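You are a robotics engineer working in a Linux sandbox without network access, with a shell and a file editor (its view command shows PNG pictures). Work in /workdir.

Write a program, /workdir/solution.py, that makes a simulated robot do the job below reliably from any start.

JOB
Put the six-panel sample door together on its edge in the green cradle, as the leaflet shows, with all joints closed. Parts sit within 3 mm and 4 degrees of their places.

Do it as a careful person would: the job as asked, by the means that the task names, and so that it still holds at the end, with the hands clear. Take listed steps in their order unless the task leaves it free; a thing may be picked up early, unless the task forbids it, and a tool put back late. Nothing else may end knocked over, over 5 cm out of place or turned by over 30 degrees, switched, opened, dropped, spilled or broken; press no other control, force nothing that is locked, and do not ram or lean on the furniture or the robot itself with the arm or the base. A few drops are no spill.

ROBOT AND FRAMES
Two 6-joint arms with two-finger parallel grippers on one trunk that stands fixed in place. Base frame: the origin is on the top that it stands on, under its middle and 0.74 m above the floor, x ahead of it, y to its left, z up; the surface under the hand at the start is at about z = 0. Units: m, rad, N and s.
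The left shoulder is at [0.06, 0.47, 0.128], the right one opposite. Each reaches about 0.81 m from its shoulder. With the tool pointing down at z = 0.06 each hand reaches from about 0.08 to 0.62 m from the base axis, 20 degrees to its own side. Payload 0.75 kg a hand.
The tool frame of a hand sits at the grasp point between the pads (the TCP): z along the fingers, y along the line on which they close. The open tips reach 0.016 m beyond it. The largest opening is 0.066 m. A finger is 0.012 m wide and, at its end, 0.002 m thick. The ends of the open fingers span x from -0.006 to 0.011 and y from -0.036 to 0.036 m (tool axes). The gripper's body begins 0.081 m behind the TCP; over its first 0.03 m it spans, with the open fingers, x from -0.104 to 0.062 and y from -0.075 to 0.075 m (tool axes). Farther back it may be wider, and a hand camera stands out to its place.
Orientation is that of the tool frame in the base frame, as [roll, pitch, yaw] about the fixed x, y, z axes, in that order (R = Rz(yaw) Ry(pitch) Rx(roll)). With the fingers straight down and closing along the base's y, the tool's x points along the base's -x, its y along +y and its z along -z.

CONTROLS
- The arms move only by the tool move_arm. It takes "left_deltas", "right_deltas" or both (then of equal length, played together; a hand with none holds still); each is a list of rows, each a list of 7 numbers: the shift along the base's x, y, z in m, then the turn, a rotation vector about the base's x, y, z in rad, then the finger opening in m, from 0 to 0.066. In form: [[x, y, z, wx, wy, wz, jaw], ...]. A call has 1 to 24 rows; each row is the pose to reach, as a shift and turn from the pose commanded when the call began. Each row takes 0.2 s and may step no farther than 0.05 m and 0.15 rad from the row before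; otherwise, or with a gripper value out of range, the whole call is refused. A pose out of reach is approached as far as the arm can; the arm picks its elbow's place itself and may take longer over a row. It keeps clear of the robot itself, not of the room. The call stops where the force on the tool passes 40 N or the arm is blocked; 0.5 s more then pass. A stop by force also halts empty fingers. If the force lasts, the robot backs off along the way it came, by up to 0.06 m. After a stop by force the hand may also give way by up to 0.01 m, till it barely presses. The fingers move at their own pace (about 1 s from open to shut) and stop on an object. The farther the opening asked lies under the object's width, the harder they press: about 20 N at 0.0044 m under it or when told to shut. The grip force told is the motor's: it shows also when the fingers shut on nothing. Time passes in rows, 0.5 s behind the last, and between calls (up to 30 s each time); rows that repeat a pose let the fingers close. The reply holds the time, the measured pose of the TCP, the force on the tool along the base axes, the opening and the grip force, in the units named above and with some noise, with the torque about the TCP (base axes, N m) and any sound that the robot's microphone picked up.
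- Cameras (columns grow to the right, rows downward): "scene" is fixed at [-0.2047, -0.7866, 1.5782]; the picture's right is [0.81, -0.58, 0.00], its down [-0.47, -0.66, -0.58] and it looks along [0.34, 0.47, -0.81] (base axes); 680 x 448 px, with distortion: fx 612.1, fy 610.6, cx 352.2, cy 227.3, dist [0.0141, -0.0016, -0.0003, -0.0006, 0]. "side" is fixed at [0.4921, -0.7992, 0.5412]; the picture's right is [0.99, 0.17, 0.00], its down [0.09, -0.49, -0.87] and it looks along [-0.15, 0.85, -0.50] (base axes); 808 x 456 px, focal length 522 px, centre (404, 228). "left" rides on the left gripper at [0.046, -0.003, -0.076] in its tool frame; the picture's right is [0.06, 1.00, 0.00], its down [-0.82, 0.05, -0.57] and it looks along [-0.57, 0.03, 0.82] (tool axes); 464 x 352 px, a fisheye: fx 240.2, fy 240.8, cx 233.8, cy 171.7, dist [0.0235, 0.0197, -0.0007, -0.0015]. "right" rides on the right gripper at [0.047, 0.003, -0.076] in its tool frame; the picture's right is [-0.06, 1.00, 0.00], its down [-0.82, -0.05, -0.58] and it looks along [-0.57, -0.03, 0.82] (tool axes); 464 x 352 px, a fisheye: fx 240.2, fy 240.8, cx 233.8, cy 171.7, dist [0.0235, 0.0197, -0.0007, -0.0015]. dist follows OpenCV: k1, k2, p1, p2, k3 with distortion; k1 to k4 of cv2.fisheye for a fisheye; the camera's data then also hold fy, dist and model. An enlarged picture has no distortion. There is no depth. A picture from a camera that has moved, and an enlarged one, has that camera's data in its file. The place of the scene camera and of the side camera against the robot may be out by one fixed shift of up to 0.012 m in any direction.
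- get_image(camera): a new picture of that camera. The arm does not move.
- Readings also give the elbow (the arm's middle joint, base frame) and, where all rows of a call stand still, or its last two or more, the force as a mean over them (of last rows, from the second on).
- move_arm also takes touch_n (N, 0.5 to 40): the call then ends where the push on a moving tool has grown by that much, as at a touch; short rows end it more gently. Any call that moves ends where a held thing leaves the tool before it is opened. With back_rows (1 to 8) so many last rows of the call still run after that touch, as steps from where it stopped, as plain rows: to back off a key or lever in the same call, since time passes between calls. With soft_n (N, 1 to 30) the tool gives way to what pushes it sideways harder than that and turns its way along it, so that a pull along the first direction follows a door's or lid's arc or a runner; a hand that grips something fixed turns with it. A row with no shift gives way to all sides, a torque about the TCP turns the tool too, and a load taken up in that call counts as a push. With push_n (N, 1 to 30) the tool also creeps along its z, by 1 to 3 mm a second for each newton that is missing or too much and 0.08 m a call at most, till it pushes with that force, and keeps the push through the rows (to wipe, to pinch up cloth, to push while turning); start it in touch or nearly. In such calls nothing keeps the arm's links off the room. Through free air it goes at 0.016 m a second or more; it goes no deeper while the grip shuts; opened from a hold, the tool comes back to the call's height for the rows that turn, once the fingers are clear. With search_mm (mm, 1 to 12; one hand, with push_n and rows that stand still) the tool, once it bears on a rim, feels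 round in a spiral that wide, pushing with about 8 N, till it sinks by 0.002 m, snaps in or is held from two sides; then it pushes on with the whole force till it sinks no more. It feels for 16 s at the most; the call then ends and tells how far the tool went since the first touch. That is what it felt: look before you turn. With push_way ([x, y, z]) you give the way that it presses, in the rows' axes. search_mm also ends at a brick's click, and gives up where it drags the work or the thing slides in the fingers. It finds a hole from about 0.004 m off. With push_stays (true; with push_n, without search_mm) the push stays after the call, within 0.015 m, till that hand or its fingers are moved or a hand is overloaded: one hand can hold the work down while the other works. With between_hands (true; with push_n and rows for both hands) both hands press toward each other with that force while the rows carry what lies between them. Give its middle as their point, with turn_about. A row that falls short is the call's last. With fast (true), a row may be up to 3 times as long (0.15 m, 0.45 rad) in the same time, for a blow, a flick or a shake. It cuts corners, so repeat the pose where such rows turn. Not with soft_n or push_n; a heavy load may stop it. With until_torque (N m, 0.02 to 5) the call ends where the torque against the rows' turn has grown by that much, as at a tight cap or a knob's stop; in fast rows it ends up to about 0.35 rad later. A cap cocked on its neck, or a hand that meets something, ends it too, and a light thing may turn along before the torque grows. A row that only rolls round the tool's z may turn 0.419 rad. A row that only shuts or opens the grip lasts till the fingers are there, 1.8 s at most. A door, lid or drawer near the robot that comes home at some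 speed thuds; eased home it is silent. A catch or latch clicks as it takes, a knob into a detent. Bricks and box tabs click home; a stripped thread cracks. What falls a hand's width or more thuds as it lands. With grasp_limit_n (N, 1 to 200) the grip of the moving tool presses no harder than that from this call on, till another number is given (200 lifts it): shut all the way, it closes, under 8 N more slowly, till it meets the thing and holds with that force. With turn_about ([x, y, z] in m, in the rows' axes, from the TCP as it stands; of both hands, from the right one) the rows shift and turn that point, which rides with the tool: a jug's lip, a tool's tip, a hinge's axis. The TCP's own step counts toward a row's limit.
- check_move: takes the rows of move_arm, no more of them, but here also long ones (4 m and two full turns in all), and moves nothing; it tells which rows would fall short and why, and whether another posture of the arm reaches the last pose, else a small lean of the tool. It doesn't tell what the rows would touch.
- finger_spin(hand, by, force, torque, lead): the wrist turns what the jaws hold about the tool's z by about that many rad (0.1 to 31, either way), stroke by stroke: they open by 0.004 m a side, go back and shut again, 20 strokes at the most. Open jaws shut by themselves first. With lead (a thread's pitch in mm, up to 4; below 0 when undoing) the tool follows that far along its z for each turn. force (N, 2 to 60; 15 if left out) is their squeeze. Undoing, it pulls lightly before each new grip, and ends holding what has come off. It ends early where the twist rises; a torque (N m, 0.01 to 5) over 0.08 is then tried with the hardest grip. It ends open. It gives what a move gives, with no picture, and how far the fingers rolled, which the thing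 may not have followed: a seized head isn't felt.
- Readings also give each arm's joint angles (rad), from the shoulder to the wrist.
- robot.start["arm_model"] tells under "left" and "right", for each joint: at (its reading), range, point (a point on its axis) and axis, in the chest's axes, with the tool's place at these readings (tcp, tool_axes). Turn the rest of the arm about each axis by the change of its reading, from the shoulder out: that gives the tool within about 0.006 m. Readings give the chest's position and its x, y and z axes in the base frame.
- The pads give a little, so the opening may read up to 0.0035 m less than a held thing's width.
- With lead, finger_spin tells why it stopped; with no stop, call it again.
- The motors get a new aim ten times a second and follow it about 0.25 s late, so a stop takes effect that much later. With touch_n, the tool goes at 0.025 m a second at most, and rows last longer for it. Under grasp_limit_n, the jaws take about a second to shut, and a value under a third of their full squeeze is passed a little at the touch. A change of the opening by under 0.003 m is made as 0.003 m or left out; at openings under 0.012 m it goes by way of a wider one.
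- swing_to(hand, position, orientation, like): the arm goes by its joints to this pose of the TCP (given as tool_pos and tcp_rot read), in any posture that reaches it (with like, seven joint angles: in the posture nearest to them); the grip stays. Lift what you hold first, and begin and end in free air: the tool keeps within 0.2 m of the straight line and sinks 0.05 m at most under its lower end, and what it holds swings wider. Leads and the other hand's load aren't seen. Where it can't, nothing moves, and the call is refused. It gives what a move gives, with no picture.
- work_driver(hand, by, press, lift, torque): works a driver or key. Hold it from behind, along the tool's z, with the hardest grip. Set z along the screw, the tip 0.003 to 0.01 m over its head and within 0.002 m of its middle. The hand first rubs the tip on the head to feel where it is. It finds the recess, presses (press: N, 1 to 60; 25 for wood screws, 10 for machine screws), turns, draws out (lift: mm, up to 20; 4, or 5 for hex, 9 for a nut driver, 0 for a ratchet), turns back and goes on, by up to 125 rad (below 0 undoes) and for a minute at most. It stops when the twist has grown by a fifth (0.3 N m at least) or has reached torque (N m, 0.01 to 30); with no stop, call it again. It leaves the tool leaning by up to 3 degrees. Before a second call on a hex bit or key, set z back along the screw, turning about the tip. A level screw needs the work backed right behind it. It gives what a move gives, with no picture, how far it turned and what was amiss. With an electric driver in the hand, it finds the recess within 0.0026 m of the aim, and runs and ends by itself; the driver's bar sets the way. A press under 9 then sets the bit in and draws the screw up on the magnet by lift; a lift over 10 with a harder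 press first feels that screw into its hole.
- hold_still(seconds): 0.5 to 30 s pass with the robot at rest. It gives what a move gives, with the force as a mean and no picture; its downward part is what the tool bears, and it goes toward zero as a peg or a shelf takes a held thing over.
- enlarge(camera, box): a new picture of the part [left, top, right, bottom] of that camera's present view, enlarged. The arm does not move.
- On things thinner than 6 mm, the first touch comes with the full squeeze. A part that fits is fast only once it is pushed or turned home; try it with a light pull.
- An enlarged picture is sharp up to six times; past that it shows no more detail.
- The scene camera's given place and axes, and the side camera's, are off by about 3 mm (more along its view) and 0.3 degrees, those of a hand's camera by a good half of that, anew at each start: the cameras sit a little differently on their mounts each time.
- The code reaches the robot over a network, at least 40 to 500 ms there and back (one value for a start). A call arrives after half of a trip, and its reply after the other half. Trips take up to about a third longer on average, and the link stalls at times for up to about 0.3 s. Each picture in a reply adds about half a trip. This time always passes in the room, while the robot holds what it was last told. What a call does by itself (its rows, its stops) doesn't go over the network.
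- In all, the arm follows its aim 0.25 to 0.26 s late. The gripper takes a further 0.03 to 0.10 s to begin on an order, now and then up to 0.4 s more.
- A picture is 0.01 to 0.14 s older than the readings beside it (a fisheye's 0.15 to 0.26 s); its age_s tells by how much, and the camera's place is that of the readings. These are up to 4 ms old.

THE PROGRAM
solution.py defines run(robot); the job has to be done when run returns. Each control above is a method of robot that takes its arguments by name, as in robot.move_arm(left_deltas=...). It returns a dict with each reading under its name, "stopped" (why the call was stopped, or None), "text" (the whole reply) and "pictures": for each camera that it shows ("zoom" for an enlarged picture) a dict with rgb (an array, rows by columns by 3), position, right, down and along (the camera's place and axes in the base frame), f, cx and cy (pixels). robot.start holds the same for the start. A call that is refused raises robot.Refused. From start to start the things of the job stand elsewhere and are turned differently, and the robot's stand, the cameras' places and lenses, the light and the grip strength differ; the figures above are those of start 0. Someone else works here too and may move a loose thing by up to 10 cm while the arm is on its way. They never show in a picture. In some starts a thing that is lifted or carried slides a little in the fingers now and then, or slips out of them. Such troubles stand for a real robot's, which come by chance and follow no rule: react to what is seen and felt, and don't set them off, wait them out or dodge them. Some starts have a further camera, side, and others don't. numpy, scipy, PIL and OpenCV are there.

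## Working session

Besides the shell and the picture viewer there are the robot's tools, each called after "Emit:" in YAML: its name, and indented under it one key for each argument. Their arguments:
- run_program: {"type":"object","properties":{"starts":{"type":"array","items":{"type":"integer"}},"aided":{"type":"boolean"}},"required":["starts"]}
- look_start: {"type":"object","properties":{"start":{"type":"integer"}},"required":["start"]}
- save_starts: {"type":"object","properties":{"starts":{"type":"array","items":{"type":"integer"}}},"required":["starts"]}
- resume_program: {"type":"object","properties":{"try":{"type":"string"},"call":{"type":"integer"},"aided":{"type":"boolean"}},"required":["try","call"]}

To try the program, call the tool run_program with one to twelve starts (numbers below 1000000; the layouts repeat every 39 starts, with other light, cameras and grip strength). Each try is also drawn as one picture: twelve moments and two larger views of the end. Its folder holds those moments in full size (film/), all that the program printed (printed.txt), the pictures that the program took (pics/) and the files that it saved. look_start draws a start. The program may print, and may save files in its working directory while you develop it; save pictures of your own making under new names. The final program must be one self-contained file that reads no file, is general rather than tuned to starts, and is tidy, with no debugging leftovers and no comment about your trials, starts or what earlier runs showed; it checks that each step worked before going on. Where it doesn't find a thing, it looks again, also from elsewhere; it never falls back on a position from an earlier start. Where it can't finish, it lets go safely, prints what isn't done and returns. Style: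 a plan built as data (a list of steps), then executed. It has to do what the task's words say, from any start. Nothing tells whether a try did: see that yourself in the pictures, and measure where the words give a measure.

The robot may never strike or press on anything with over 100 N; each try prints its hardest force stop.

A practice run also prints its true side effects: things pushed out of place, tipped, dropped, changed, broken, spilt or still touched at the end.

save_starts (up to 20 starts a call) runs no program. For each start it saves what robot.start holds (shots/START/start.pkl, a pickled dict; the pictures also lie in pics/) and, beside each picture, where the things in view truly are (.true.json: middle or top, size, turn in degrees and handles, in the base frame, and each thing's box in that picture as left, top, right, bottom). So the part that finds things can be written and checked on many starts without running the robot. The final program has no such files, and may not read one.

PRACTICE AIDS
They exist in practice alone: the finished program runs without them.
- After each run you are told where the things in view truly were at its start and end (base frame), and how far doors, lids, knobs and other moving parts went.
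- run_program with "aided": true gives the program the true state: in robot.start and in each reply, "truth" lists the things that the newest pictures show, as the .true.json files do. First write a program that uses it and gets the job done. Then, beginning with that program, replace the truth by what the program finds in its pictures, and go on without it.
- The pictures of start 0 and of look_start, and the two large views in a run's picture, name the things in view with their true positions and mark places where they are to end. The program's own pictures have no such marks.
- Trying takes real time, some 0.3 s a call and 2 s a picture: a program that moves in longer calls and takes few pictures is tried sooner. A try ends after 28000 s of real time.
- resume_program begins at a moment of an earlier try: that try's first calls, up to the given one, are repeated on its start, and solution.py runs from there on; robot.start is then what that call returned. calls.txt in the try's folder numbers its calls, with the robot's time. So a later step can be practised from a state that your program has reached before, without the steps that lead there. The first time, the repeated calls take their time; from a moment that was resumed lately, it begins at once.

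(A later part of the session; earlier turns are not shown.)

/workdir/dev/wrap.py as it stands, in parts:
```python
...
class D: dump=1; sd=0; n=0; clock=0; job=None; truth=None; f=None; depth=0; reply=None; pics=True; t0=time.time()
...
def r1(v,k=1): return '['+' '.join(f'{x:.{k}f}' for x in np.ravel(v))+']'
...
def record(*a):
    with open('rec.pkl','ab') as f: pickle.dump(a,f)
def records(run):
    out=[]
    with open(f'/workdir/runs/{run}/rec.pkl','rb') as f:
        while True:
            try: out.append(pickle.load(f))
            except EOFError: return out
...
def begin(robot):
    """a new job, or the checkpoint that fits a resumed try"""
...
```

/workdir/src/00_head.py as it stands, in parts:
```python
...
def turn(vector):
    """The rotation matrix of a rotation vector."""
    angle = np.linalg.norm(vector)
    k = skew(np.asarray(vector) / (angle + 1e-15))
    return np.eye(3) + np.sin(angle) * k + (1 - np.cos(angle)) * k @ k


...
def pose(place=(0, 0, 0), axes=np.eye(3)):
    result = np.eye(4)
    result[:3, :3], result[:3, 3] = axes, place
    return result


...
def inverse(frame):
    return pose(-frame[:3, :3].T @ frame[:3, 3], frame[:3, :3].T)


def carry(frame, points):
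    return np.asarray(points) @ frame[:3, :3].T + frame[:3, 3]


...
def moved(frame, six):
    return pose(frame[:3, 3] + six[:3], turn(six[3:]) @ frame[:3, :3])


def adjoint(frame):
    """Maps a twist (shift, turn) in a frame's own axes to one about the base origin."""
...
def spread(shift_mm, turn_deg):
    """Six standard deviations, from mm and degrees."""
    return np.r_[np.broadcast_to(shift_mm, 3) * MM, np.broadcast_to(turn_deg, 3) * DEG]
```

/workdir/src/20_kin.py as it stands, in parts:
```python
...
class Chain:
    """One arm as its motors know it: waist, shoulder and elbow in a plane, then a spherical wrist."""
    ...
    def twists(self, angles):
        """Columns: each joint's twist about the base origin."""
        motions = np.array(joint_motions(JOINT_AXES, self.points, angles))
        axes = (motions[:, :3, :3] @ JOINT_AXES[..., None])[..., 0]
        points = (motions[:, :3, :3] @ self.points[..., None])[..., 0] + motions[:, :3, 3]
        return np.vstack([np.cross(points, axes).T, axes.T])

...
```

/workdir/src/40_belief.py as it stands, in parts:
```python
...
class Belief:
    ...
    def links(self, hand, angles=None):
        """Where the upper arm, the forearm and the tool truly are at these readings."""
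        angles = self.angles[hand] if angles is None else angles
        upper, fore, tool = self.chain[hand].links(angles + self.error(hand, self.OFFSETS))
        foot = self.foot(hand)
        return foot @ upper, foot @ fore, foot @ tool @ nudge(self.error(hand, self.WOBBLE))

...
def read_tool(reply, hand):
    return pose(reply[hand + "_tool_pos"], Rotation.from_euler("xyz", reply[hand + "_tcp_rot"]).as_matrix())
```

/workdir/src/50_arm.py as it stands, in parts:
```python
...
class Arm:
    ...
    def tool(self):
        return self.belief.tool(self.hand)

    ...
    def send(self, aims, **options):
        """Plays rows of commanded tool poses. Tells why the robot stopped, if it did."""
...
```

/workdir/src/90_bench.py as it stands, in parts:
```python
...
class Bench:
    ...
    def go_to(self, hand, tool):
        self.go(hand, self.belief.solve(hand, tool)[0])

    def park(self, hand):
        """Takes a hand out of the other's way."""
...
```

Emit:
run_program:
  starts: [13,0,3,8]

```text
start 13: the program ran to its end; ended at 315 s after 130 calls; force stops 0; side effects: none; picture: runs/018_start13/film.png
truly, at the start (base frame, m): door stile middle [0.239, 0.024, 0.01], turned -93.0 degrees; door stile middle [0.318, 0.046, 0.01], turned -86.0 degrees; end rail middle [0.332, 0.288, 0.01], turned -85.0 degrees; middle rail middle [0.247, 0.427, 0.01], turned -93.0 degrees; middle rail middle [0.316, 0.364, 0.01], turned -84.0 degrees; end rail middle [0.273, 0.495, 0.01], turned -99.0 degrees; long muntin middle [0.641, 0.465, 0.012], turned 80.0 degrees; short muntin middle [0.585, 0.35, 0.012], turned -47.0 degrees; long muntin middle [0.481, 0.382, 0.012], turned 106.0 degrees; large door panel middle [0.3, -0.296,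 0.042], turned -56.0 degrees; small door panel middle [0.22, -0.35, 0.042], turned -56.0 degrees; large door panel middle [0.26, -0.323, 0.042], turned -56.0 degrees; large door panel middle [0.58, -0.304, 0.042], turned -74.0 degrees; small door panel middle [0.626, -0.291, 0.042], turned -74.0 degrees; large door panel middle [0.534, -0.317, 0.042], turned -74.0 degrees; panel rest middle [0.26, -0.323, 0.01], turned -56.0 degrees
truly, at the end (base frame, m): door stile middle [0.239, 0.024, 0.01], turned -93.0 degrees; door stile middle [0.318, 0.046, 0.01], turned -86.0 degrees; end rail middle [0.332, 0.288, 0.01], turned -85.0 degrees; middle rail middle [0.247, 0.427, 0.01], turned -93.0 degrees; middle rail middle [0.316, 0.364, 0.01], turned -84.0 degrees; end rail middle [0.273, 0.495, 0.01], turned -99.0 degrees; long muntin middle [0.641, 0.465, 0.012], turned 80.0 degrees; short muntin middle [0.585, 0.35, 0.012], turned -47.0 degrees; long muntin middle [0.481, 0.382, 0.012], turned 106.0 degrees; large door panel middle [0.3, -0.296, 0.042], turned -56.0 degrees; small door panel middle [0.22, -0.35, 0.042], turned -56.0 degrees; large door panel middle [0.26, -0.323, 0.042], turned -56.0 degrees; large door panel middle [0.58, -0.304, 0.042], turned -74.0 degrees; small door panel middle [0.626, -0.291, 0.042], turned -74.0 degrees; large door panel middle [0.534, -0.317, 0.042], turned -74.0 degrees; panel rest middle [0.26, -0.323, 0.01], turned -56.0 degrees

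start 0: the program ran to its end; ended at 288 s after 130 calls; force stops 0; side effects: none; picture: runs/018_start0/film.png
truly, at the start (base frame, m): door stile middle [0.21, 0.015, 0.01], turned -96.0 degrees; door stile middle [0.308, 0.023, 0.01], turned -95.0 degrees; end rail middle [0.329, 0.29, 0.01], turned -93.0 degrees; middle rail middle [0.405, 0.41, 0.01], turned -96.0 degrees; middle rail middle [0.209, 0.345, 0.01], turned -89.0 degrees; end rail middle [0.252, 0.512, 0.01], turned -109.0 degrees; long muntin middle [0.66, 0.423, 0.012], turned 118.0 degrees; short muntin middle [0.495, 0.569, 0.012], turned 85.0 degrees; long muntin middle [0.521, -0.039, 0.012], turned -99.0 degrees; large door panel middle [0.276, -0.302, 0.042], turned -88.0 degrees; small door panel middle [0.181, -0.306, 0.042], turned -88.0 degrees; large door panel middle [0.228, -0.304, 0.042], turned -88.0 degrees; large door panel middle [0.519, -0.332, 0.042], turned -90.0 degrees; small door panel middle [0.567, -0.333, 0.042], turned -90.0 degrees; large door panel middle [0.471, -0.332, 0.042], turned -90.0 degrees; panel rest middle [0.228, -0.304, 0.01], turned -88.0 degrees
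truly, at the end (base frame, m): door stile middle [0.21, 0.015, 0.01], turned -96.0 degrees; door stile middle [0.308, 0.023, 0.01], turned -95.0 degrees; end rail middle [0.329, 0.29, 0.01], turned -93.0 degrees; middle rail middle [0.405, 0.41, 0.01], turned -96.0 degrees; middle rail middle [0.209, 0.345, 0.01], turned -89.0 degrees; end rail middle [0.252, 0.512, 0.01], turned -109.0 degrees; long muntin middle [0.66, 0.423, 0.012], turned 118.0 degrees; short muntin middle [0.495, 0.569, 0.012], turned 85.0 degrees; long muntin middle [0.521, -0.039, 0.012], turned -99.0 degrees; large door panel middle [0.276, -0.302, 0.042], turned -88.0 degrees; small door panel middle [0.181, -0.306, 0.042], turned -88.0 degrees; large door panel middle [0.228, -0.304, 0.042], turned -88.0 degrees; large door panel middle [0.519, -0.332, 0.042], turned -90.0 degrees; small door panel middle [0.567, -0.333, 0.042], turned -90.0 degrees; large door panel middle [0.471, -0.332, 0.042], turned -90.0 degrees; panel rest middle [0.228, -0.304, 0.01], turned -88.0 degrees

start 3: the program ran to its end; ended at 290 s after 130 calls; force stops 0; side effects: none; picture: runs/018_start3/film.png
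truly, at the start (base frame, m): door stile middle [0.211, -0.036, 0.01], turned -78.0 degrees; door stile middle [0.325, -0.052, 0.01], turned -87.0 degrees; end rail middle [0.241, 0.217, 0.01], turned -101.0 degrees; middle rail middle [0.268, 0.365, 0.01], turned -98.0 degrees; middle rail middle [0.359, 0.293, 0.01], turned -93.0 degrees; end rail middle [0.302, 0.459, 0.01], turned -85.0 degrees; long muntin middle [0.443, 0.458, 0.012], turned 80.0 degrees; short muntin middle [0.566, 0.466, 0.012], turned 89.0 degrees; long muntin middle [0.542, 0.291, 0.012], turned -91.0 degrees; large door panel middle [0.324, -0.396, 0.042], turned -121.0 degrees; small door panel middle [0.241, -0.347, 0.042], turned -121.0 degrees; large door panel middle [0.283, -0.372, 0.042], turned -121.0 degrees; large door panel middle [0.477, -0.351, 0.042], turned -76.0 degrees; small door panel middle [0.523, -0.339, 0.042], turned -76.0 degrees; large door panel middle [0.43, -0.362, 0.042], turned -76.0 degrees; panel rest middle [0.283, -0.372, 0.01], turned -121.0 degrees
truly, at the end (base frame, m): door stile middle [0.211, -0.036, 0.01], turned -78.0 degrees; door stile middle [0.325, -0.052, 0.01], turned -87.0 degrees; end rail middle [0.241, 0.217, 0.01], turned -101.0 degrees; middle rail middle [0.268, 0.365, 0.01], turned -98.0 degrees; middle rail middle [0.359, 0.293, 0.01], turned -93.0 degrees; end rail middle [0.302, 0.459, 0.01], turned -85.0 degrees; long muntin middle [0.443, 0.458, 0.012], turned 80.0 degrees; short muntin middle [0.566, 0.466, 0.012], turned 89.0 degrees; long muntin middle [0.542, 0.291, 0.012], turned -91.0 degrees; large door panel middle [0.324, -0.396, 0.042], turned -121.0 degrees; small door panel middle [0.241, -0.347, 0.042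], turned -121.0 degrees; large door panel middle [0.283, -0.372, 0.042], turned -121.0 degrees; large door panel middle [0.477, -0.351, 0.042], turned -76.0 degrees; small door panel middle [0.523, -0.339, 0.042], turned -76.0 degrees; large door panel middle [0.43, -0.362, 0.042], turned -76.0 degrees; panel rest middle [0.283, -0.372, 0.01], turned -121.0 degrees

start 8: the program ran to its end; ended at 300 s after 130 calls; force stops 0; side effects: none; picture: runs/018_start8/film.png
truly, at the start (base frame, m): door stile middle [0.222, -0.003, 0.01], turned -78.0 degrees; door stile middle [0.32, -0.035, 0.01], turned -91.0 degrees; end rail middle [0.293, 0.238, 0.01], turned -84.0 degrees; middle rail middle [0.392, 0.373, 0.01], turned -96.0 degrees; middle rail middle [0.287, 0.305, 0.01], turned -86.0 degrees; end rail middle [0.346, 0.447, 0.01], turned -90.0 degrees; long muntin middle [0.616, 0.469, 0.012], turned 27.0 degrees; short muntin middle [0.471, 0.14, 0.012], turned -149.0 degrees; long muntin middle [0.569, 0.349, 0.012], turned -72.0 degrees; large door panel middle [0.3, -0.326, 0.042], turned -77.0 degrees; small door panel middle [0.206, -0.348, 0.042], turned -77.0 degrees; large door panel middle [0.253, -0.337, 0.042], turned -77.0 degrees; large door panel middle [0.532, -0.356, 0.042], turned -116.0 degrees; small door panel middle [0.575, -0.378, 0.042], turned -116.0 degrees; large door panel middle [0.489, -0.335, 0.042], turned -116.0 degrees; panel rest middle [0.253, -0.337, 0.01], turned -77.0 degrees
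truly, at the end (base frame, m): door stile middle [0.222, -0.003, 0.01], turned -78.0 degrees; door stile middle [0.32, -0.035, 0.01], turned -91.0 degrees; end rail middle [0.293, 0.238, 0.01], turned -84.0 degrees; middle rail middle [0.392, 0.373, 0.01], turned -96.0 degrees; middle rail middle [0.287, 0.305, 0.01], turned -86.0 degrees; end rail middle [0.346, 0.447, 0.01], turned -90.0 degrees; long muntin middle [0.616, 0.469, 0.012], turned 27.0 degrees; short muntin middle [0.471, 0.14, 0.012], turned -149.0 degrees; long muntin middle [0.569, 0.349, 0.012], turned -72.0 degrees; large door panel middle [0.3, -0.326, 0.042], turned -77.0 degrees; small door panel middle [0.206, -0.348, 0.042], turned -77.0 degrees; large door panel middle [0.253, -0.337, 0.042], turned -77.0 degrees; large door panel middle [0.532, -0.356, 0.042], turned -116.0 degrees; small door panel middle [0.575, -0.378, 0.042], turned -116.0 degrees; large door panel middle [0.489, -0.335, 0.042], turned -116.0 degrees; panel rest middle [0.253, -0.337, 0.01], turned -77.0 degrees
```

```bash
cd /workdir; cat > dev/t_fric.py <<'E'
import sys; sys.path.insert(0,'/workdir/dev')
from wrap import *
def feats(c,q):
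    up,fo,T=c.links(q); tw=c.twists(q)
    P=[carry(up@inverse(pose(c.shoulder)),c.points[2]),carry(fo@inverse(pose(c.shoulder)),c.points[4]),T[:3,3],carry(T,[-.1,0,-.2])]
    tau=np.array([tw.T@np.r_[EZ,np.cross(p,EZ)] for p in P]); tau[0,2:]=0; tau[1,3:]=0
    return tau.T
if __name__=='__main__':
  for s in (13,0,3,8):
    R_=records(f'018_start{s}'); st=R_[0][1]
    for hand in HANDS:
        c=Chain(st,hand); I=[r for r in R_ if r[0]=='id' and r[1]==hand]; rows=[]
        for k in range(0,len(I),3):
            lag=np.array([r[4]-r[6] for r in I[k:k+3]]); creep=np.array([(r[6]-r[5])*r[3] for r in I[k:k+3]]).mean(0)
            play=((lag[0]+lag[2])/2-lag[1])/2*I[k][3]; sag=((lag[0]+lag[2])/2+lag[1])/2
            rows.append(np.r_[play,sag,creep]*1e3)
        rows=np.array(rows); print(s,hand,'play',rows[:,:6].mean(0).round(1),'sd',rows[:,:6].std(0).round(1),'creep',rows[:,12:].mean(0).round(1))
        if s==13: print(rows[:,:12].round(1))
E
python dev/t_fric.py
```

```text
13 left play [4.6 9.4 6.2 3.4 2.  4.4] sd [1.1 2.6 2.8 0.9 1.9 1.9] creep [0.4 0.6 1.2 0.1 0.1 0.3]
[[  7.2   5.9   8.8   1.4   3.9   7.7  -4.1  -3.6  -7.7  -3.9  -6.5   0. ]
 [  5.1   5.7   4.7   3.7   0.4   6.3  -0.2  -5.6  -9.6   4.9   2.1  -3.8]
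 [  4.1   6.3   7.    4.4   3.2   1.9   0.8 -11.8  -4.7  -5.6  -7.    1.5]
 [  4.5  10.2   7.1   2.8   3.7   5.7   1.6 -11.2 -11.7   4.8  -0.2  -2.8]
 [  3.6  10.9   8.7   3.4   3.7   3.9   1.  -16.3  -5.3   1.2  -7.5   0.4]
 [  5.2  12.3   9.6   3.8   2.9   4.2  -0.2 -15.1 -11.    6.7  -3.1  -3. ]
 [  3.8  13.    6.3   4.    1.6   3.1   1.  -23.6  -6.9   0.6  -4.9  -2.5]
 [  4.   11.    3.5   2.9   0.4   4.9   1.7 -18.9 -13.3   6.5  -1.7  -0.8]
 [  3.7   9.5   0.3   4.3  -1.7   1.8   0.7 -18.8 -13.2  -0.9  -7.1   1.5]]
13 right play [4.2 9.1 9.5 4.6 3.2 1.8] sd [1.5 4.9 4.4 5.9 3.1 6.8] creep [ 0.4  0.4  1.2 -0.  -0.1  0.6]
[[  2.7   5.4   8.4   3.6   1.3   3.2   3.1  -5.8  -2.7   0.6  -6.7   1.8]
 [  4.9   4.5   6.6   2.    2.9   5.6   1.8   0.4  -8.4   9.5  -2.5  -5.6]
 [  3.2   3.3  10.    7.2   0.1  -2.1  -3.1   2.2  -9.2 -11.2  -8.6   6.8]
 [  6.    7.2   6.3   3.3   0.9   4.7  -1.8  -7.6 -10.2  -3.7  -5.4   3.1]
 [  1.3   6.8  10.1  20.    5.9 -16.2   3.1  -7.5  -7.5 -20.7  -9.3  20.9]
 [  5.9  11.    7.1  -0.3   1.6   4.9  -0.7 -16.2  -5.4   4.1  -7.6  -3.7]
 [  4.3  19.8  21.2   4.   10.7   5.    1.8 -19.8  -4.8  -6.5  -5.5   4.8]
 [  3.8  12.    8.7   3.5   1.8   4.4  -0.2 -18.8  -7.3  -5.2  -6.4  -0. ]
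 [  5.5  12.3   7.1  -1.7   3.9   6.5  -0.6 -14.9 -18.4   1.5  -1.1   2.6]]
0 left play [3.2 9.9 6.5 3.8 2.3 2.9] sd [0.8 3.4 2.8 1.3 2.  1.8] creep [0.2 0.8 1.4 0.3 0.4 0. ]
0 right play [4.1 9.7 9.8 4.1 3.2 2.1] sd [0.9 3.2 1.6 2.3 1.6 4.3] creep [ 0.1  0.3  1.1  0.9 -0.2 -0.4]
3 left play [ 3.4 11.1  7.1  3.3  3.1  4.4] sd [0.5 3.9 2.1 1.3 1.5 2.5] creep [0.1 0.6 1.1 0.3 0.2 0. ]
3 right play [3.5 9.  8.2 4.1 1.9 2.9] sd [1.2 3.1 1.6 2.3 1.9 4.2] creep [ 0.2  0.3  1.   0.4 -0.  -0.1]
8 left play [ 3.4 11.6 10.4  2.8  4.3  4.3] sd [1.6 4.6 4.2 0.9 3.2 1.9] creep [0.3 0.5 0.9 0.3 0.  0. ]
8 right play [4.6 9.3 7.3 1.9 2.2 4.6] sd [1.  3.1 2.7 3.1 2.4 2.2] creep [ 0.3  0.5  1.2  0.4  0.1 -0.1]
```

```bash
cd /workdir; cat > /tmp/a.py <<'E'
import sys; sys.path.insert(0,'/workdir/dev')
from t_fric import *
R_=records('018_start13'); st=R_[0][1]
print({k:v for k,v in R_[5][4].items() if k!='text'} if R_[5][0]=='call' else R_[4][4])
for hand in HANDS:
  c=Chain(st,hand); last=None
  for r in R_:
    if r[0]=='call': last=r
    if r[0]=='id' and r[1]==hand and r[2] in (2,7,9):
        j=np.array(last[4][hand+'_joint angles'])[JOINTS]
        print(hand[0],r[2],r[3][0],'lag',r1((r[4]-r[6])*1e3),'reading-ik',r1((j-r[6])*1e3),'q',r1(r[6],2))
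E
python /tmp/a.py
```

```text
{'stopped': None, 'clock': 7.9, 'left_tool_pos': [0.293, 0.385, 0.2365], 'left_tcp_rot': [-2.657, 0.196, 2.843], 'left_contact_force': [0.2, -1.2, 0.4], 'left_torque': [0.05, -0.01, 0.05], 'left_gripper_width': 0.0661, 'left_finger_force': 0.0, 'left_joint angles': [-0.063, -0.431, 0.0, 2.054, 0.52, 1.531, -0.435], 'left_elbow': [-0.0112, 0.4659, 0.4249], 'right_tool_pos': [0.3615, -0.3906, 0.2023], 'right_tcp_rot': [3.136, 0.004, 3.14], 'right_contact_force': [1.1, 0.6, -0.6], 'right_torque': [-0.05, 0.02, -0.02], 'right_gripper_width': 0.0661, 'right_finger_force': 0.0, 'right_joint angles': [0.255, -0.155, 0.0, 1.831, 0.005, 1.463, 0.255], 'right_elbow': [0.0721, -0.4669, 0.4341], "left joints allow a turn about the tool's z of": [2.618, -3.491], 'chest position': [0.0001, 0.0001, 0.128], 'chest axes': [[1.0, 0.0, 0.0], [0.0, 1.0, 0.0], [0.0, 0.0, 1.0]]}
l 2 1 lag [5.5 -0.7 -14.3 8.8 1.7 1.2] reading-ik [1655.0 1.2 -2.1 -1709.0 1.9 -2292.1] q [-0.83 0.03 1.93 0.85 1.73 1.15]
l 2 -1 lag [-5.2 -11.3 -4.9 1.2 1.7 -10.2] reading-ik [1774.2 1.6 0.3 -1583.6 0.9 -2172.4] q [-0.89 -0.03 1.99 0.79 1.66 1.09]
l 2 1 lag [4.2 1.1 -14.2 8.4 3.3 3.9] reading-ik [1653.7 1.0 -0.0 -1709.4 0.5 -2285.4] q [-0.83 0.03 1.93 0.85 1.73 1.14]
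l 7 1 lag [4.4 -8.3 -17.2 5.2 -0.9 0.8] reading-ik [2398.1 2.6 -3.6 -1498.1 3.7 1471.5] q [-1.20 0.78 0.70 0.75 1.74 -0.74]
l 7 -1 lag [-2.8 -36.7 -0.7 -3.5 -6.5 -5.7] reading-ik [2523.9 -0.8 2.0 -1373.7 -1.9 1598.0] q [-1.26 0.74 0.75 0.69 1.67 -0.80]
l 7 1 lag [5.1 -13.0 -9.2 4.1 -5.8 0.4] reading-ik [2398.8 1.9 -2.5 -1499.2 1.8 1471.1] q [-1.20 0.78 0.69 0.75 1.74 -0.74]
l 9 1 lag [4.5 -13.5 -8.7 1.6 -9.9 3.7] reading-ik [2173.1 -1.1 1.5 -651.3 -0.6 1718.7] q [-1.09 0.66 0.74 0.33 1.07 -0.86]
l 9 -1 lag [-3.0 -28.3 -12.9 -5.2 -5.3 -0.3] reading-ik [2297.6 0.1 -0.7 -525.1 1.0 1850.7] q [-1.15 0.60 0.81 0.26 1.00 -0.93]
l 9 1 lag [4.3 -5.1 -18.2 5.4 -7.7 2.8] reading-ik [2173.9 1.3 -3.0 -645.5 1.6 1717.8] q [-1.09 0.65 0.75 0.32 1.07 -0.86]
r 2 1 lag [5.6 6.2 -14.8 11.8 3.3 -2.3] reading-ik [1.6 1.1 -0.1 1.1 -1.0 0.7] q [0.34 -0.27 2.11 1.06 1.52 1.92]
r 2 -1 lag [-3.2 -4.0 -1.8 7.4 -5.3 -11.2] reading-ik [-0.1 -0.1 1.8 0.8 -0.7 -2.3] q [0.28 -0.33 2.17 0.99 1.46 1.86]
r 2 1 lag [7.8 3.7 -15.3 11.3 -2.5 2.4] reading-ik [-0.1 -0.4 1.4 0.7 -1.8 -1.6] q [0.34 -0.27 2.11 1.06 1.53 1.92]
r 7 1 lag [6.1 2.4 -30.4 -1.6 8.8 7.3] reading-ik [0.2 3.7 -6.1 0.4 4.7 -1.5] q [1.06 0.59 0.87 -0.40 1.53 -0.37]
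r 7 -1 lag [-2.5 -39.6 16.4 -10.5 -16.2 -0.2] reading-ik [0.6 0.8 -1.3 0.5 0.7 -1.9] q [1.00 0.56 0.90 -0.46 1.48 -0.43]
r 7 1 lag [6.1 -2.3 -21.8 -3.4 1.5 12.3] reading-ik [0.2 1.0 -2.5 0.6 1.4 -0.4] q [1.06 0.60 0.86 -0.39 1.54 -0.37]
r 9 1 lag [4.0 -2.5 -24.7 4.8 1.8 4.8] reading-ik [0.7 2.0 -2.5 2.1 3.6 -2.4] q [1.18 0.57 1.24 -0.54 0.55 0.85]
r 9 -1 lag [-6.1 -27.2 -11.4 3.2 -4.9 -3.9] reading-ik [-0.4 0.2 -1.2 4.5 -0.1 -4.2] q [1.12 0.52 1.30 -0.61 0.48 0.78]
r 9 1 lag [5.9 -2.6 -26.4 -5.3 3.9 13.5] reading-ik [0.6 -0.1 -2.2 2.0 1.8 -2.8] q [1.18 0.57 1.24 -0.53 0.54 0.84]
```

```bash
cd /workdir; cat > /tmp/a.py <<'E'
import sys; sys.path.insert(0,'/workdir/dev')
from t_fric import *
from scipy.optimize import least_squares
data=[]
for s in (13,0,3,8):
    R_=records(f'018_start{s}'); st=R_[0][1]
    for hand in HANDS:
        c=Chain(st,hand); I=[r for r in R_ if r[0]=='id' and r[1]==hand]
        q=np.array([r[6] for r in I]); aim=np.array([r[4] for r in I]); way=np.array([r[3] for r in I])
        J=np.array([adjoint(pose(-c.tool(x)[:3,3]))@c.twists(x) for x in q]); Ji=np.linalg.inv(J)
        Rm=Ji@np.diag(spread(.15,.04)**2)@Ji.transpose(0,2,1)+np.eye(6)*.8e-3**2
        Wt=np.linalg.inv(np.linalg.cholesky(Rm))
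        T=c.tool(aim)
        data.append(dict(s=s,h=hand,c=c,q=q,aim=aim,way=way,J=J,Ji=Ji,W=Wt,F=np.array([feats(c,x) for x in q]),Rt=T[:,:3,:3]))
def model(p,k,D_):
    m=p[:4]; f=p[4:10]*1e-3; mu=p[10:16]; g=p[16:22]; own=p[22+12*k:34+12*k]; d=own[:6]*1e-3
    tau=D_['F']@m; sag=tau/STIFFNESS*g; 
    dd=np.c_[np.tile(d[:3],(len(tau),1)),D_['Rt']@d[3:]]
    return (D_['Ji']@dd[...,None])[...,0]+sag+D_['way']*(f+mu*np.abs(tau)/STIFFNESS)*(1+own[6:])
def res(p):
    out=[(D_['W']@(D_['aim']-D_['q']-model(p,k,D_))[...,None]).ravel() for k,D_ in enumerate(data)]
    return np.concatenate(out+[(p[16:22]-1)*.5,p[10:16]*.5,(p[22:].reshape(-1,12)[:,6:]/.15).ravel()])
p0=np.r_[2,2,2,.5,PLAY*1e3,np.zeros(6),np.ones(6),np.zeros(12*8)]
p=least_squares(res,p0,loss='soft_l1').x
print('m',p[:4],'f',p[4:10],'mu',p[10:16],'g',p[16:22])
for k,D_ in enumerate(data):
    e=D_['aim']-D_['q']-model(p,k,D_); ec=(D_['J']@e[...,None])[...,0]/spread(1,1)
    loc=ec.reshape(-1,3,6)
    print(D_['s'],D_['h'][0],'d',r1(p[22+12*k:28+12*k]),'sc',r1(p[28+12*k:34+12*k],2),'cart',r1(ec.std(0),2),'rep',r1((loc[:,0]-loc[:,2]).std(0)/1.41,2))
e=np.vstack([D_['aim']-D_['q']-model(p,k,D_) for k,D_ in enumerate(data)]); print(1.48*np.median(np.abs(e),0)*1e3)
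E
python /tmp/a.py
```

```text
m [4.99 5.3  2.25 0.42] f [4.21 2.13 2.95 1.99 2.27 4.21] mu [0.   0.57 0.44 0.03 0.05 0.14] g [1.   1.13 0.92 0.19 0.4  0.37]
13 l d [0.5 -0.7 -1.7 1.7 1.4 -0.4] sc [0.06 -0.03 -0.08 0.08 -0.06 0.07] cart [0.53 0.48 0.49 0.11 0.10 0.11] rep [0.52 0.30 0.60 0.08 0.10 0.07]
13 r d [0.7 0.8 -2.4 1.6 1.8 0.9] sc [0.15 -0.03 0.09 -0.11 0.01 0.05] cart [0.56 0.55 0.59 0.13 0.14 0.15] rep [0.29 0.49 0.27 0.10 0.11 0.09]
0 l d [0.7 -0.1 -1.9 -1.9 0.1 -1.1] sc [-0.19 -0.00 -0.11 0.07 -0.04 -0.16] cart [0.55 0.33 0.66 0.13 0.09 0.09] rep [0.62 0.26 0.54 0.11 0.07 0.12]
0 r d [0.8 1.6 -3.1 3.0 3.2 -0.4] sc [0.02 0.03 0.17 -0.10 0.11 0.02] cart [0.49 0.43 0.44 0.13 0.10 0.10] rep [0.58 0.44 0.34 0.11 0.06 0.09]
3 l d [0.1 -0.6 -1.4 -1.0 1.3 -0.9] sc [-0.15 0.04 -0.13 0.02 0.03 0.05] cart [0.32 0.50 0.46 0.15 0.13 0.11] rep [0.29 0.33 0.32 0.14 0.09 0.13]
3 r d [0.5 1.1 -1.1 -0.2 1.7 0.2] sc [-0.05 -0.03 -0.02 0.03 -0.17 0.02] cart [0.37 0.34 0.39 0.13 0.09 0.12] rep [0.24 0.37 0.19 0.16 0.08 0.09]
8 l d [0.2 -0.5 -1.6 -2.3 1.2 -0.5] sc [-0.10 0.02 0.11 -0.09 0.15 -0.04] cart [0.67 0.65 0.79 0.13 0.09 0.15] rep [0.65 0.72 0.95 0.09 0.10 0.10]
8 r d [0.7 0.7 -1.4 0.3 1.4 0.1] sc [0.12 0.01 -0.09 0.03 -0.10 -0.10] cart [0.64 0.87 0.79 0.15 0.13 0.15] rep [0.53 0.75 0.70 0.07 0.12 0.09]
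[1.48 2.02 3.44 2.15 2.9  3.47]
```

```bash
cd /workdir; cat > solution.py <<'E'
import sys; sys.path.insert(0,'/workdir/dev')
from wrap import *
def run(robot):
    job,tag=begin(robot); B=job.belief; D.pics=False
    job.park('left'); hand='right'; arm=job.arms[hand]
    job.go_to(hand,pose([.36,-.08,.24],turn([.5,0,0])@DOWNWARD))
    q=arm.angles; d=np.array([1,1,-1,1,1,1]); a=q+USUAL_SAG
    def go(a,tag,rows=1):
        arm.send(arm.chain.tool(np.array([a]*rows))); o=D.reply
        record('id',tag,a,arm.angles,np.array(o[hand+'_joint angles'])[JOINTS],o[hand+'_contact_force'])
    a=a+d*.03; go(a,'big',3)
    for i in range(5): go(a,'same')
    for i in range(14): a=a+d*.5e-3; go(a,'tiny')
    for i in range(12): a=a+d*3e-3; go(a,'small')
    for i in range(12): a=a+d*3e-3; go(a,'small3',3)
    for i in range(16): a=a-d*3e-3; go(a,'back')
E
```

```text
(no output)
```

Emit:
run_program:
  starts: [13]

```text
start 13: the program ran to its end; ended at 68 s after 62 calls; force stops 0; side effects: none; picture: runs/019_start13/film.png
truly, at the start (base frame, m): door stile middle [0.239, 0.024, 0.01], turned -93.0 degrees; door stile middle [0.318, 0.046, 0.01], turned -86.0 degrees; end rail middle [0.332, 0.288, 0.01], turned -85.0 degrees; middle rail middle [0.247, 0.427, 0.01], turned -93.0 degrees; middle rail middle [0.316, 0.364, 0.01], turned -84.0 degrees; end rail middle [0.273, 0.495, 0.01], turned -99.0 degrees; long muntin middle [0.641, 0.465, 0.012], turned 80.0 degrees; short muntin middle [0.585, 0.35, 0.012], turned -47.0 degrees; long muntin middle [0.481, 0.382, 0.012], turned 106.0 degrees; large door panel middle [0.3, -0.296, 0.042], turned -56.0 degrees; small door panel middle [0.22, -0.35, 0.042], turned -56.0 degrees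; large door panel middle [0.26, -0.323, 0.042], turned -56.0 degrees; large door panel middle [0.58, -0.304, 0.042], turned -74.0 degrees; small door panel middle [0.626, -0.291, 0.042], turned -74.0 degrees; large door panel middle [0.534, -0.317, 0.042], turned -74.0 degrees; panel rest middle [0.26, -0.323, 0.01], turned -56.0 degrees
truly, at the end (base frame, m): door stile middle [0.239, 0.024, 0.01], turned -93.0 degrees; door stile middle [0.318, 0.046, 0.01], turned -86.0 degrees; end rail middle [0.332, 0.288, 0.01], turned -85.0 degrees; middle rail middle [0.247, 0.427, 0.01], turned -93.0 degrees; middle rail middle [0.316, 0.364, 0.01], turned -84.0 degrees; end rail middle [0.273, 0.495, 0.01], turned -99.0 degrees; long muntin middle [0.641, 0.465, 0.012], turned 80.0 degrees; short muntin middle [0.585, 0.35, 0.012], turned -47.0 degrees; long muntin middle [0.481, 0.382, 0.012], turned 106.0 degrees; large door panel middle [0.3, -0.296, 0.042], turned -56.0 degrees; small door panel middle [0.22, -0.35, 0.042], turned -56.0 degrees; large door panel middle [0.26, -0.323, 0.042], turned -56.0 degrees; large door panel middle [0.58, -0.304, 0.042], turned -74.0 degrees; small door panel middle [0.626, -0.291, 0.042], turned -74.0 degrees; large door panel middle [0.534, -0.317, 0.042], turned -74.0 degrees; door leaflet middle [0.619, 0.033, 0.133], turned -83.0 degrees
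```

```bash
cd /workdir; cat > /tmp/a.py <<'E'
import sys; sys.path.insert(0,'/workdir/dev')
from t_fric import *
R_=records('019_start13'); c=Chain(R_[0][1],'right'); I=[r for r in R_ if r[0]=='id']; g0=None
for r in I:
    g=gap(c.tool(r[2]),c.tool(r[3]))
    print(f'{r[1]:6s}','lag(joints)',r1((r[2]-r[4])*1e3),'cart',six(g),'F',r1(r[5]))
E
python /tmp/a.py
```

```text
big    lag(joints) [3.3 -3.6 -15.4 7.7 -3.8 1.6] cart [-0.1 3.7 8.6 1.3 -0.6 0.2] F [-2.3 -2.2 -2.6]
same   lag(joints) [3.3 -5.6 -15.4 7.7 -3.8 1.6] cart [-0.1 3.6 8.4 1.3 -0.6 0.2] F [-2.0 -3.0 -1.5]
same   lag(joints) [3.3 -5.6 -13.4 7.7 -3.8 1.6] cart [-0.1 3.4 8.3 1.2 -0.6 0.1] F [-1.9 -1.0 -1.3]
same   lag(joints) [3.3 -5.6 -13.4 7.7 -3.8 1.6] cart [-0.2 3.3 8.1 1.2 -0.6 0.1] F [-2.1 -2.3 0.0]
same   lag(joints) [3.3 -5.6 -13.4 7.7 -3.8 1.6] cart [-0.2 3.2 8.2 1.2 -0.6 0.1] F [-0.7 -2.3 -1.0]
same   lag(joints) [3.3 -5.6 -11.4 6.7 -3.8 1.6] cart [-0.2 3.1 8.1 1.2 -0.6 0.1] F [-1.8 -0.8 -2.3]
tiny   lag(joints) [1.8 -5.1 -11.9 7.2 -3.3 0.1] cart [-0.5 3.2 8.0 1.2 -0.5 0.1] F [-1.5 -1.6 -0.9]
tiny   lag(joints) [2.3 -4.6 -12.4 7.7 -2.8 0.6] cart [-0.7 3.4 7.8 1.2 -0.5 0.1] F [-1.6 -1.4 -0.8]
tiny   lag(joints) [2.8 -4.1 -12.9 8.2 -2.3 1.1] cart [-1.0 3.5 7.8 1.2 -0.4 0.2] F [-1.2 -1.9 -0.3]
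tiny   lag(joints) [3.3 -3.6 -13.4 8.7 -1.8 -0.4] cart [-1.2 3.7 7.7 1.2 -0.4 0.2] F [-1.8 -0.9 -0.2]
tiny   lag(joints) [3.8 -8.1 -8.9 5.2 -11.3 0.1] cart [-0.4 3.8 8.4 1.4 -0.8 0.0] F [-1.4 -3.2 -2.0]
tiny   lag(joints) [4.3 -7.6 -9.4 5.7 -10.8 0.6] cart [-0.7 3.9 8.3 1.4 -0.8 0.0] F [-1.6 -2.1 -1.9]
tiny   lag(joints) [4.8 -7.1 -8.9 6.2 -10.3 1.1] cart [-0.9 4.0 8.0 1.4 -0.7 0.0] F [-1.3 -1.2 -1.4]
tiny   lag(joints) [5.3 -6.6 -9.4 4.7 -6.8 1.6] cart [-1.5 3.7 7.8 1.2 -0.6 0.2] F [-0.9 -0.5 -0.8]
tiny   lag(joints) [5.8 -6.1 -9.9 5.2 -6.3 2.1] cart [-1.7 3.9 7.7 1.1 -0.6 0.2] F [0.0 -0.5 0.2]
tiny   lag(joints) [6.3 -7.6 -10.4 5.7 -5.8 2.6] cart [-2.0 4.0 7.7 1.1 -0.5 0.1] F [0.5 -1.0 -0.2]
tiny   lag(joints) [6.8 -7.1 -10.9 6.2 -5.3 3.1] cart [-2.2 4.2 7.7 1.1 -0.5 0.1] F [0.6 -0.5 -1.1]
tiny   lag(joints) [7.3 -6.6 -11.4 6.7 -0.8 3.6] cart [-2.7 3.6 7.4 0.9 -0.4 0.2] F [0.7 0.2 0.4]
tiny   lag(joints) [5.8 -6.1 -11.9 7.2 -0.3 4.1] cart [-2.8 3.8 7.5 0.9 -0.3 0.3] F [0.9 -0.6 1.0]
tiny   lag(joints) [6.3 -5.6 -12.4 4.7 -3.8 4.6] cart [-2.0 4.3 7.9 1.1 -0.5 0.2] F [-1.5 -1.5 -0.8]
small  lag(joints) [8.3 -4.6 -15.4 7.7 -0.8 7.6] cart [-2.6 4.9 7.7 1.1 -0.2 0.0] F [0.1 -0.4 0.5]
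small  lag(joints) [7.3 -1.6 -18.4 -0.3 2.2 7.6] cart [-1.6 4.1 6.8 0.7 -0.4 0.2] F [-1.4 -1.0 -0.6]
small  lag(joints) [10.3 1.4 -21.4 -0.3 5.2 10.6] cart [-2.6 5.0 6.5 0.5 -0.3 0.3] F [-0.7 -1.4 0.0]
small  lag(joints) [10.3 -3.6 -20.4 2.7 -3.8 13.6] cart [-2.0 5.8 9.4 1.2 -0.5 -0.1] F [-2.3 -2.9 -1.3]
small  lag(joints) [9.3 -0.6 -21.4 3.7 1.2 14.6] cart [-1.8 5.6 8.6 1.0 -0.2 -0.1] F [-1.2 -1.3 -0.7]
small  lag(joints) [7.3 -1.6 -23.4 6.7 -0.8 8.6] cart [-1.5 5.7 9.0 1.2 -0.3 0.1] F [-2.2 -2.1 -1.7]
small  lag(joints) [8.3 -3.6 -19.4 2.7 -3.8 6.6] cart [-1.4 5.3 8.9 1.1 -0.7 0.2] F [-1.7 -2.2 -2.0]
small  lag(joints) [11.3 -4.6 -22.4 2.7 -0.8 7.6] cart [-2.6 5.6 9.9 1.1 -0.7 0.3] F [-1.9 -3.4 -2.1]
small  lag(joints) [7.3 -1.6 -21.4 3.7 1.2 10.6] cart [-1.9 5.2 8.9 1.1 -0.4 -0.0] F [-2.8 -2.2 -1.7]
small  lag(joints) [5.3 -1.6 -19.4 6.7 -0.8 4.6] cart [-1.4 4.9 8.5 1.2 -0.5 0.1] F [-3.1 -1.2 -0.6]
small  lag(joints) [8.3 -5.6 -15.4 0.7 -8.8 6.6] cart [-0.8 4.9 8.3 1.2 -0.8 0.1] F [-1.8 -2.6 -1.0]
small  lag(joints) [11.3 -2.6 -16.4 1.7 -3.8 9.6] cart [-2.5 5.8 8.0 1.1 -0.5 0.2] F [-0.8 -1.6 0.3]
small3 lag(joints) [7.3 -2.6 -17.4 4.7 -2.8 3.6] cart [-1.4 4.5 8.3 1.2 -0.6 0.1] F [-2.3 -2.7 -1.0]
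small3 lag(joints) [5.3 -6.6 -12.4 7.7 -8.8 4.6] cart [-1.3 4.6 8.8 1.4 -0.5 -0.1] F [-2.2 -2.9 -1.3]
small3 lag(joints) [6.3 -3.6 -15.4 0.7 0.2 7.6] cart [-1.7 3.3 7.2 0.8 -0.4 0.1] F [-0.7 0.3 0.3]
small3 lag(joints) [7.3 -0.6 -18.4 3.7 4.2 7.6] cart [-2.5 4.0 6.8 0.8 -0.2 0.2] F [-0.8 -1.2 -0.6]
small3 lag(joints) [7.3 -3.6 -15.4 6.7 -6.8 8.6] cart [-1.7 5.2 8.7 1.3 -0.4 -0.1] F [-1.9 -1.3 -0.9]
small3 lag(joints) [5.3 -1.6 -18.4 9.7 -1.8 6.6] cart [-1.1 4.6 8.2 1.2 -0.2 0.0] F [-1.6 -2.1 -0.4]
small3 lag(joints) [6.3 -2.6 -20.4 3.7 -0.8 5.6] cart [-1.4 5.0 8.8 1.1 -0.6 0.2] F [-2.6 -3.0 -0.8]
small3 lag(joints) [5.3 -2.6 -17.4 6.7 -5.8 5.6] cart [-0.7 5.1 8.5 1.4 -0.5 -0.1] F [-1.1 -3.2 -1.9]
small3 lag(joints) [3.3 0.4 -19.4 9.7 -2.8 4.6] cart [-0.5 5.1 8.2 1.4 -0.3 -0.1] F [-1.9 -2.8 -1.1]
small3 lag(joints) [6.3 -2.6 -22.4 5.7 0.2 5.6] cart [-1.4 5.2 8.8 1.3 -0.5 0.2] F [-2.8 -2.6 -0.7]
small3 lag(joints) [6.3 0.4 -23.4 8.7 3.2 5.6] cart [-1.9 5.3 8.6 1.2 -0.2 0.2] F [-2.1 -1.5 -1.3]
small3 lag(joints) [9.3 -3.6 -15.4 3.7 -4.8 6.6] cart [-2.1 4.9 8.2 1.1 -0.5 0.1] F [-2.7 -2.7 -1.8]
back   lag(joints) [4.3 -6.6 -12.4 3.7 -7.8 3.6] cart [-0.8 3.9 8.8 1.4 -0.7 -0.0] F [-0.2 -1.5 -0.4]
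back   lag(joints) [1.3 -10.6 -9.4 0.7 -12.8 0.6] cart [1.2 2.9 9.0 1.4 -1.1 -0.3] F [-2.3 -2.7 -1.3]
back   lag(joints) [-1.7 -13.6 -5.4 0.7 -11.8 -2.4] cart [1.7 1.2 9.3 1.4 -1.1 -0.2] F [-0.6 -0.6 0.2]
back   lag(joints) [-4.7 -16.6 -2.4 -0.3 -11.8 -1.4] cart [2.6 -0.2 9.6 1.4 -1.1 -0.4] F [-0.6 -0.4 0.0]
back   lag(joints) [-5.7 -18.6 -0.4 0.7 -7.8 -4.4] cart [1.8 -1.6 10.2 1.3 -1.0 -0.2] F [1.3 2.5 0.4]
back   lag(joints) [-5.7 -21.6 2.6 -1.3 -8.8 -2.4] cart [2.2 -2.5 10.5 1.2 -1.2 -0.4] F [1.1 2.8 1.3]
back   lag(joints) [-4.7 -24.6 -5.4 -2.3 -4.8 -5.4] cart [2.0 -2.1 13.6 1.4 -1.5 -0.2] F [1.7 3.3 1.5]
back   lag(joints) [-4.7 -27.6 -2.4 -5.3 -5.8 0.6] cart [1.8 -2.6 14.2 1.3 -1.4 -0.3] F [2.1 3.3 0.4]
back   lag(joints) [-5.7 -23.6 -4.4 2.7 -1.8 -1.4] cart [1.5 -2.1 13.7 1.4 -1.0 -0.2] F [2.4 3.2 1.3]
back   lag(joints) [-5.7 -26.6 -3.4 0.7 -6.8 -4.4] cart [1.5 -1.8 14.0 1.6 -1.4 -0.1] F [1.7 2.9 0.5]
back   lag(joints) [-4.7 -25.6 -2.4 -2.3 -5.8 -0.4] cart [2.0 -2.4 13.7 1.4 -1.4 -0.4] F [1.9 2.6 1.7]
back   lag(joints) [-2.7 -21.6 -7.4 -5.3 -0.8 -1.4] cart [1.6 -1.7 13.5 1.2 -1.4 -0.1] F [2.4 1.9 2.1]
back   lag(joints) [-3.7 -22.6 -8.4 0.7 0.2 0.6] cart [1.2 -1.8 13.8 1.3 -1.1 -0.2] F [2.1 3.0 0.4]
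back   lag(joints) [-3.7 -24.6 -5.4 -0.3 -2.8 1.6] cart [1.3 -2.3 14.2 1.3 -1.3 -0.3] F [1.8 2.6 0.2]
back   lag(joints) [-2.7 -27.6 -2.4 -1.3 -5.8 1.6] cart [0.8 -1.8 14.8 1.4 -1.4 -0.4] F [1.1 1.6 0.1]
back   lag(joints) [-4.7 -24.6 -6.4 -3.3 -1.8 -1.4] cart [1.2 -2.2 14.1 1.3 -1.3 -0.1] F [2.3 2.0 1.1]
```

```bash
cd /workdir; cat > solution.py <<'E'
import sys; sys.path.insert(0,'/workdir/dev')
from wrap import *
def run(robot):
    job,tag=begin(robot); B=job.belief; D.pics=False
    job.park('left'); hand='right'; arm=job.arms[hand]
    job.go_to(hand,pose([.36,-.08,.24],turn([.5,0,0])@DOWNWARD))
    def go(d,tag,rows=1):
        arm.send([moved(arm.command,d)]*rows); o=D.reply
        record('id',tag,arm.command,read_tool(o,hand),np.array(o[hand+'_joint angles'])[JOINTS],o[hand+'_contact_force'],o[hand+'_torque'])
    for tag,d,n in (('z',[0,0,-.3e-3,0,0,0],22),('x',[.3e-3,0,0,0,0,0],22),('wy',[0,0,0,0,1e-3,0],22)):
        d=np.array(d); go(d*70,'big',4)
        for i in range(n): go(d,tag)
E
cat > /tmp/a.py <<'E'
import sys; sys.path.insert(0,'/workdir/dev')
from t_fric import *
R_=records('020_start13'); c=Chain(R_[0][1],'right'); I=[r for r in R_ if r[0]=='id']; g0=None
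for r in I:
    if r[1]=='big': T0=r[3]; q0=r[4]; C0=r[2]; print(); continue
    g=gap(r[3],T0)*1e3
    print(f'{r[1]:2s}',r1(np.abs(gap(r[2],C0)).max()*1e3),r1(g[:3]),r1(g[3:],0),'q',r1((r[4]-q0)*1e3,0))
E
```

```text
(no output)
```

Emit:
run_program:
  starts: [13]

```text
start 13: the program ran to its end; ended at 73 s after 71 calls; force stops 0; side effects: none; picture: runs/020_start13/film.png
truly, at the start (base frame, m): door stile middle [0.239, 0.024, 0.01], turned -93.0 degrees; door stile middle [0.318, 0.046, 0.01], turned -86.0 degrees; end rail middle [0.332, 0.288, 0.01], turned -85.0 degrees; middle rail middle [0.247, 0.427, 0.01], turned -93.0 degrees; middle rail middle [0.316, 0.364, 0.01], turned -84.0 degrees; end rail middle [0.273, 0.495, 0.01], turned -99.0 degrees; long muntin middle [0.641, 0.465, 0.012], turned 80.0 degrees; short muntin middle [0.585, 0.35, 0.012], turned -47.0 degrees; long muntin middle [0.481, 0.382, 0.012], turned 106.0 degrees; large door panel middle [0.3, -0.296, 0.042], turned -56.0 degrees; small door panel middle [0.22, -0.35, 0.042], turned -56.0 degrees; large door panel middle [0.26, -0.323, 0.042], turned -56.0 degrees; large door panel middle [0.58, -0.304, 0.042], turned -74.0 degrees; small door panel middle [0.626, -0.291, 0.042], turned -74.0 degrees; large door panel middle [0.534, -0.317, 0.042], turned -74.0 degrees; panel rest middle [0.26, -0.323, 0.01], turned -56.0 degrees
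truly, at the end (base frame, m): door stile middle [0.239, 0.024, 0.01], turned -93.0 degrees; door stile middle [0.318, 0.046, 0.01], turned -86.0 degrees; end rail middle [0.332, 0.288, 0.01], turned -85.0 degrees; middle rail middle [0.247, 0.427, 0.01], turned -93.0 degrees; middle rail middle [0.316, 0.364, 0.01], turned -84.0 degrees; end rail middle [0.273, 0.495, 0.01], turned -99.0 degrees; long muntin middle [0.641, 0.465, 0.012], turned 80.0 degrees; short muntin middle [0.585, 0.35, 0.012], turned -47.0 degrees; long muntin middle [0.481, 0.382, 0.012], turned 106.0 degrees; large door panel middle [0.3, -0.296, 0.042], turned -56.0 degrees; small door panel middle [0.22, -0.35, 0.042], turned -56.0 degrees; large door panel middle [0.26, -0.323, 0.042], turned -56.0 degrees; large door panel middle [0.58, -0.304, 0.042], turned -74.0 degrees; small door panel middle [0.626, -0.291, 0.042], turned -74.0 degrees; large door panel middle [0.534, -0.317, 0.042], turned -74.0 degrees; door leaflet middle [0.619, 0.033, 0.133], turned -83.0 degrees
```

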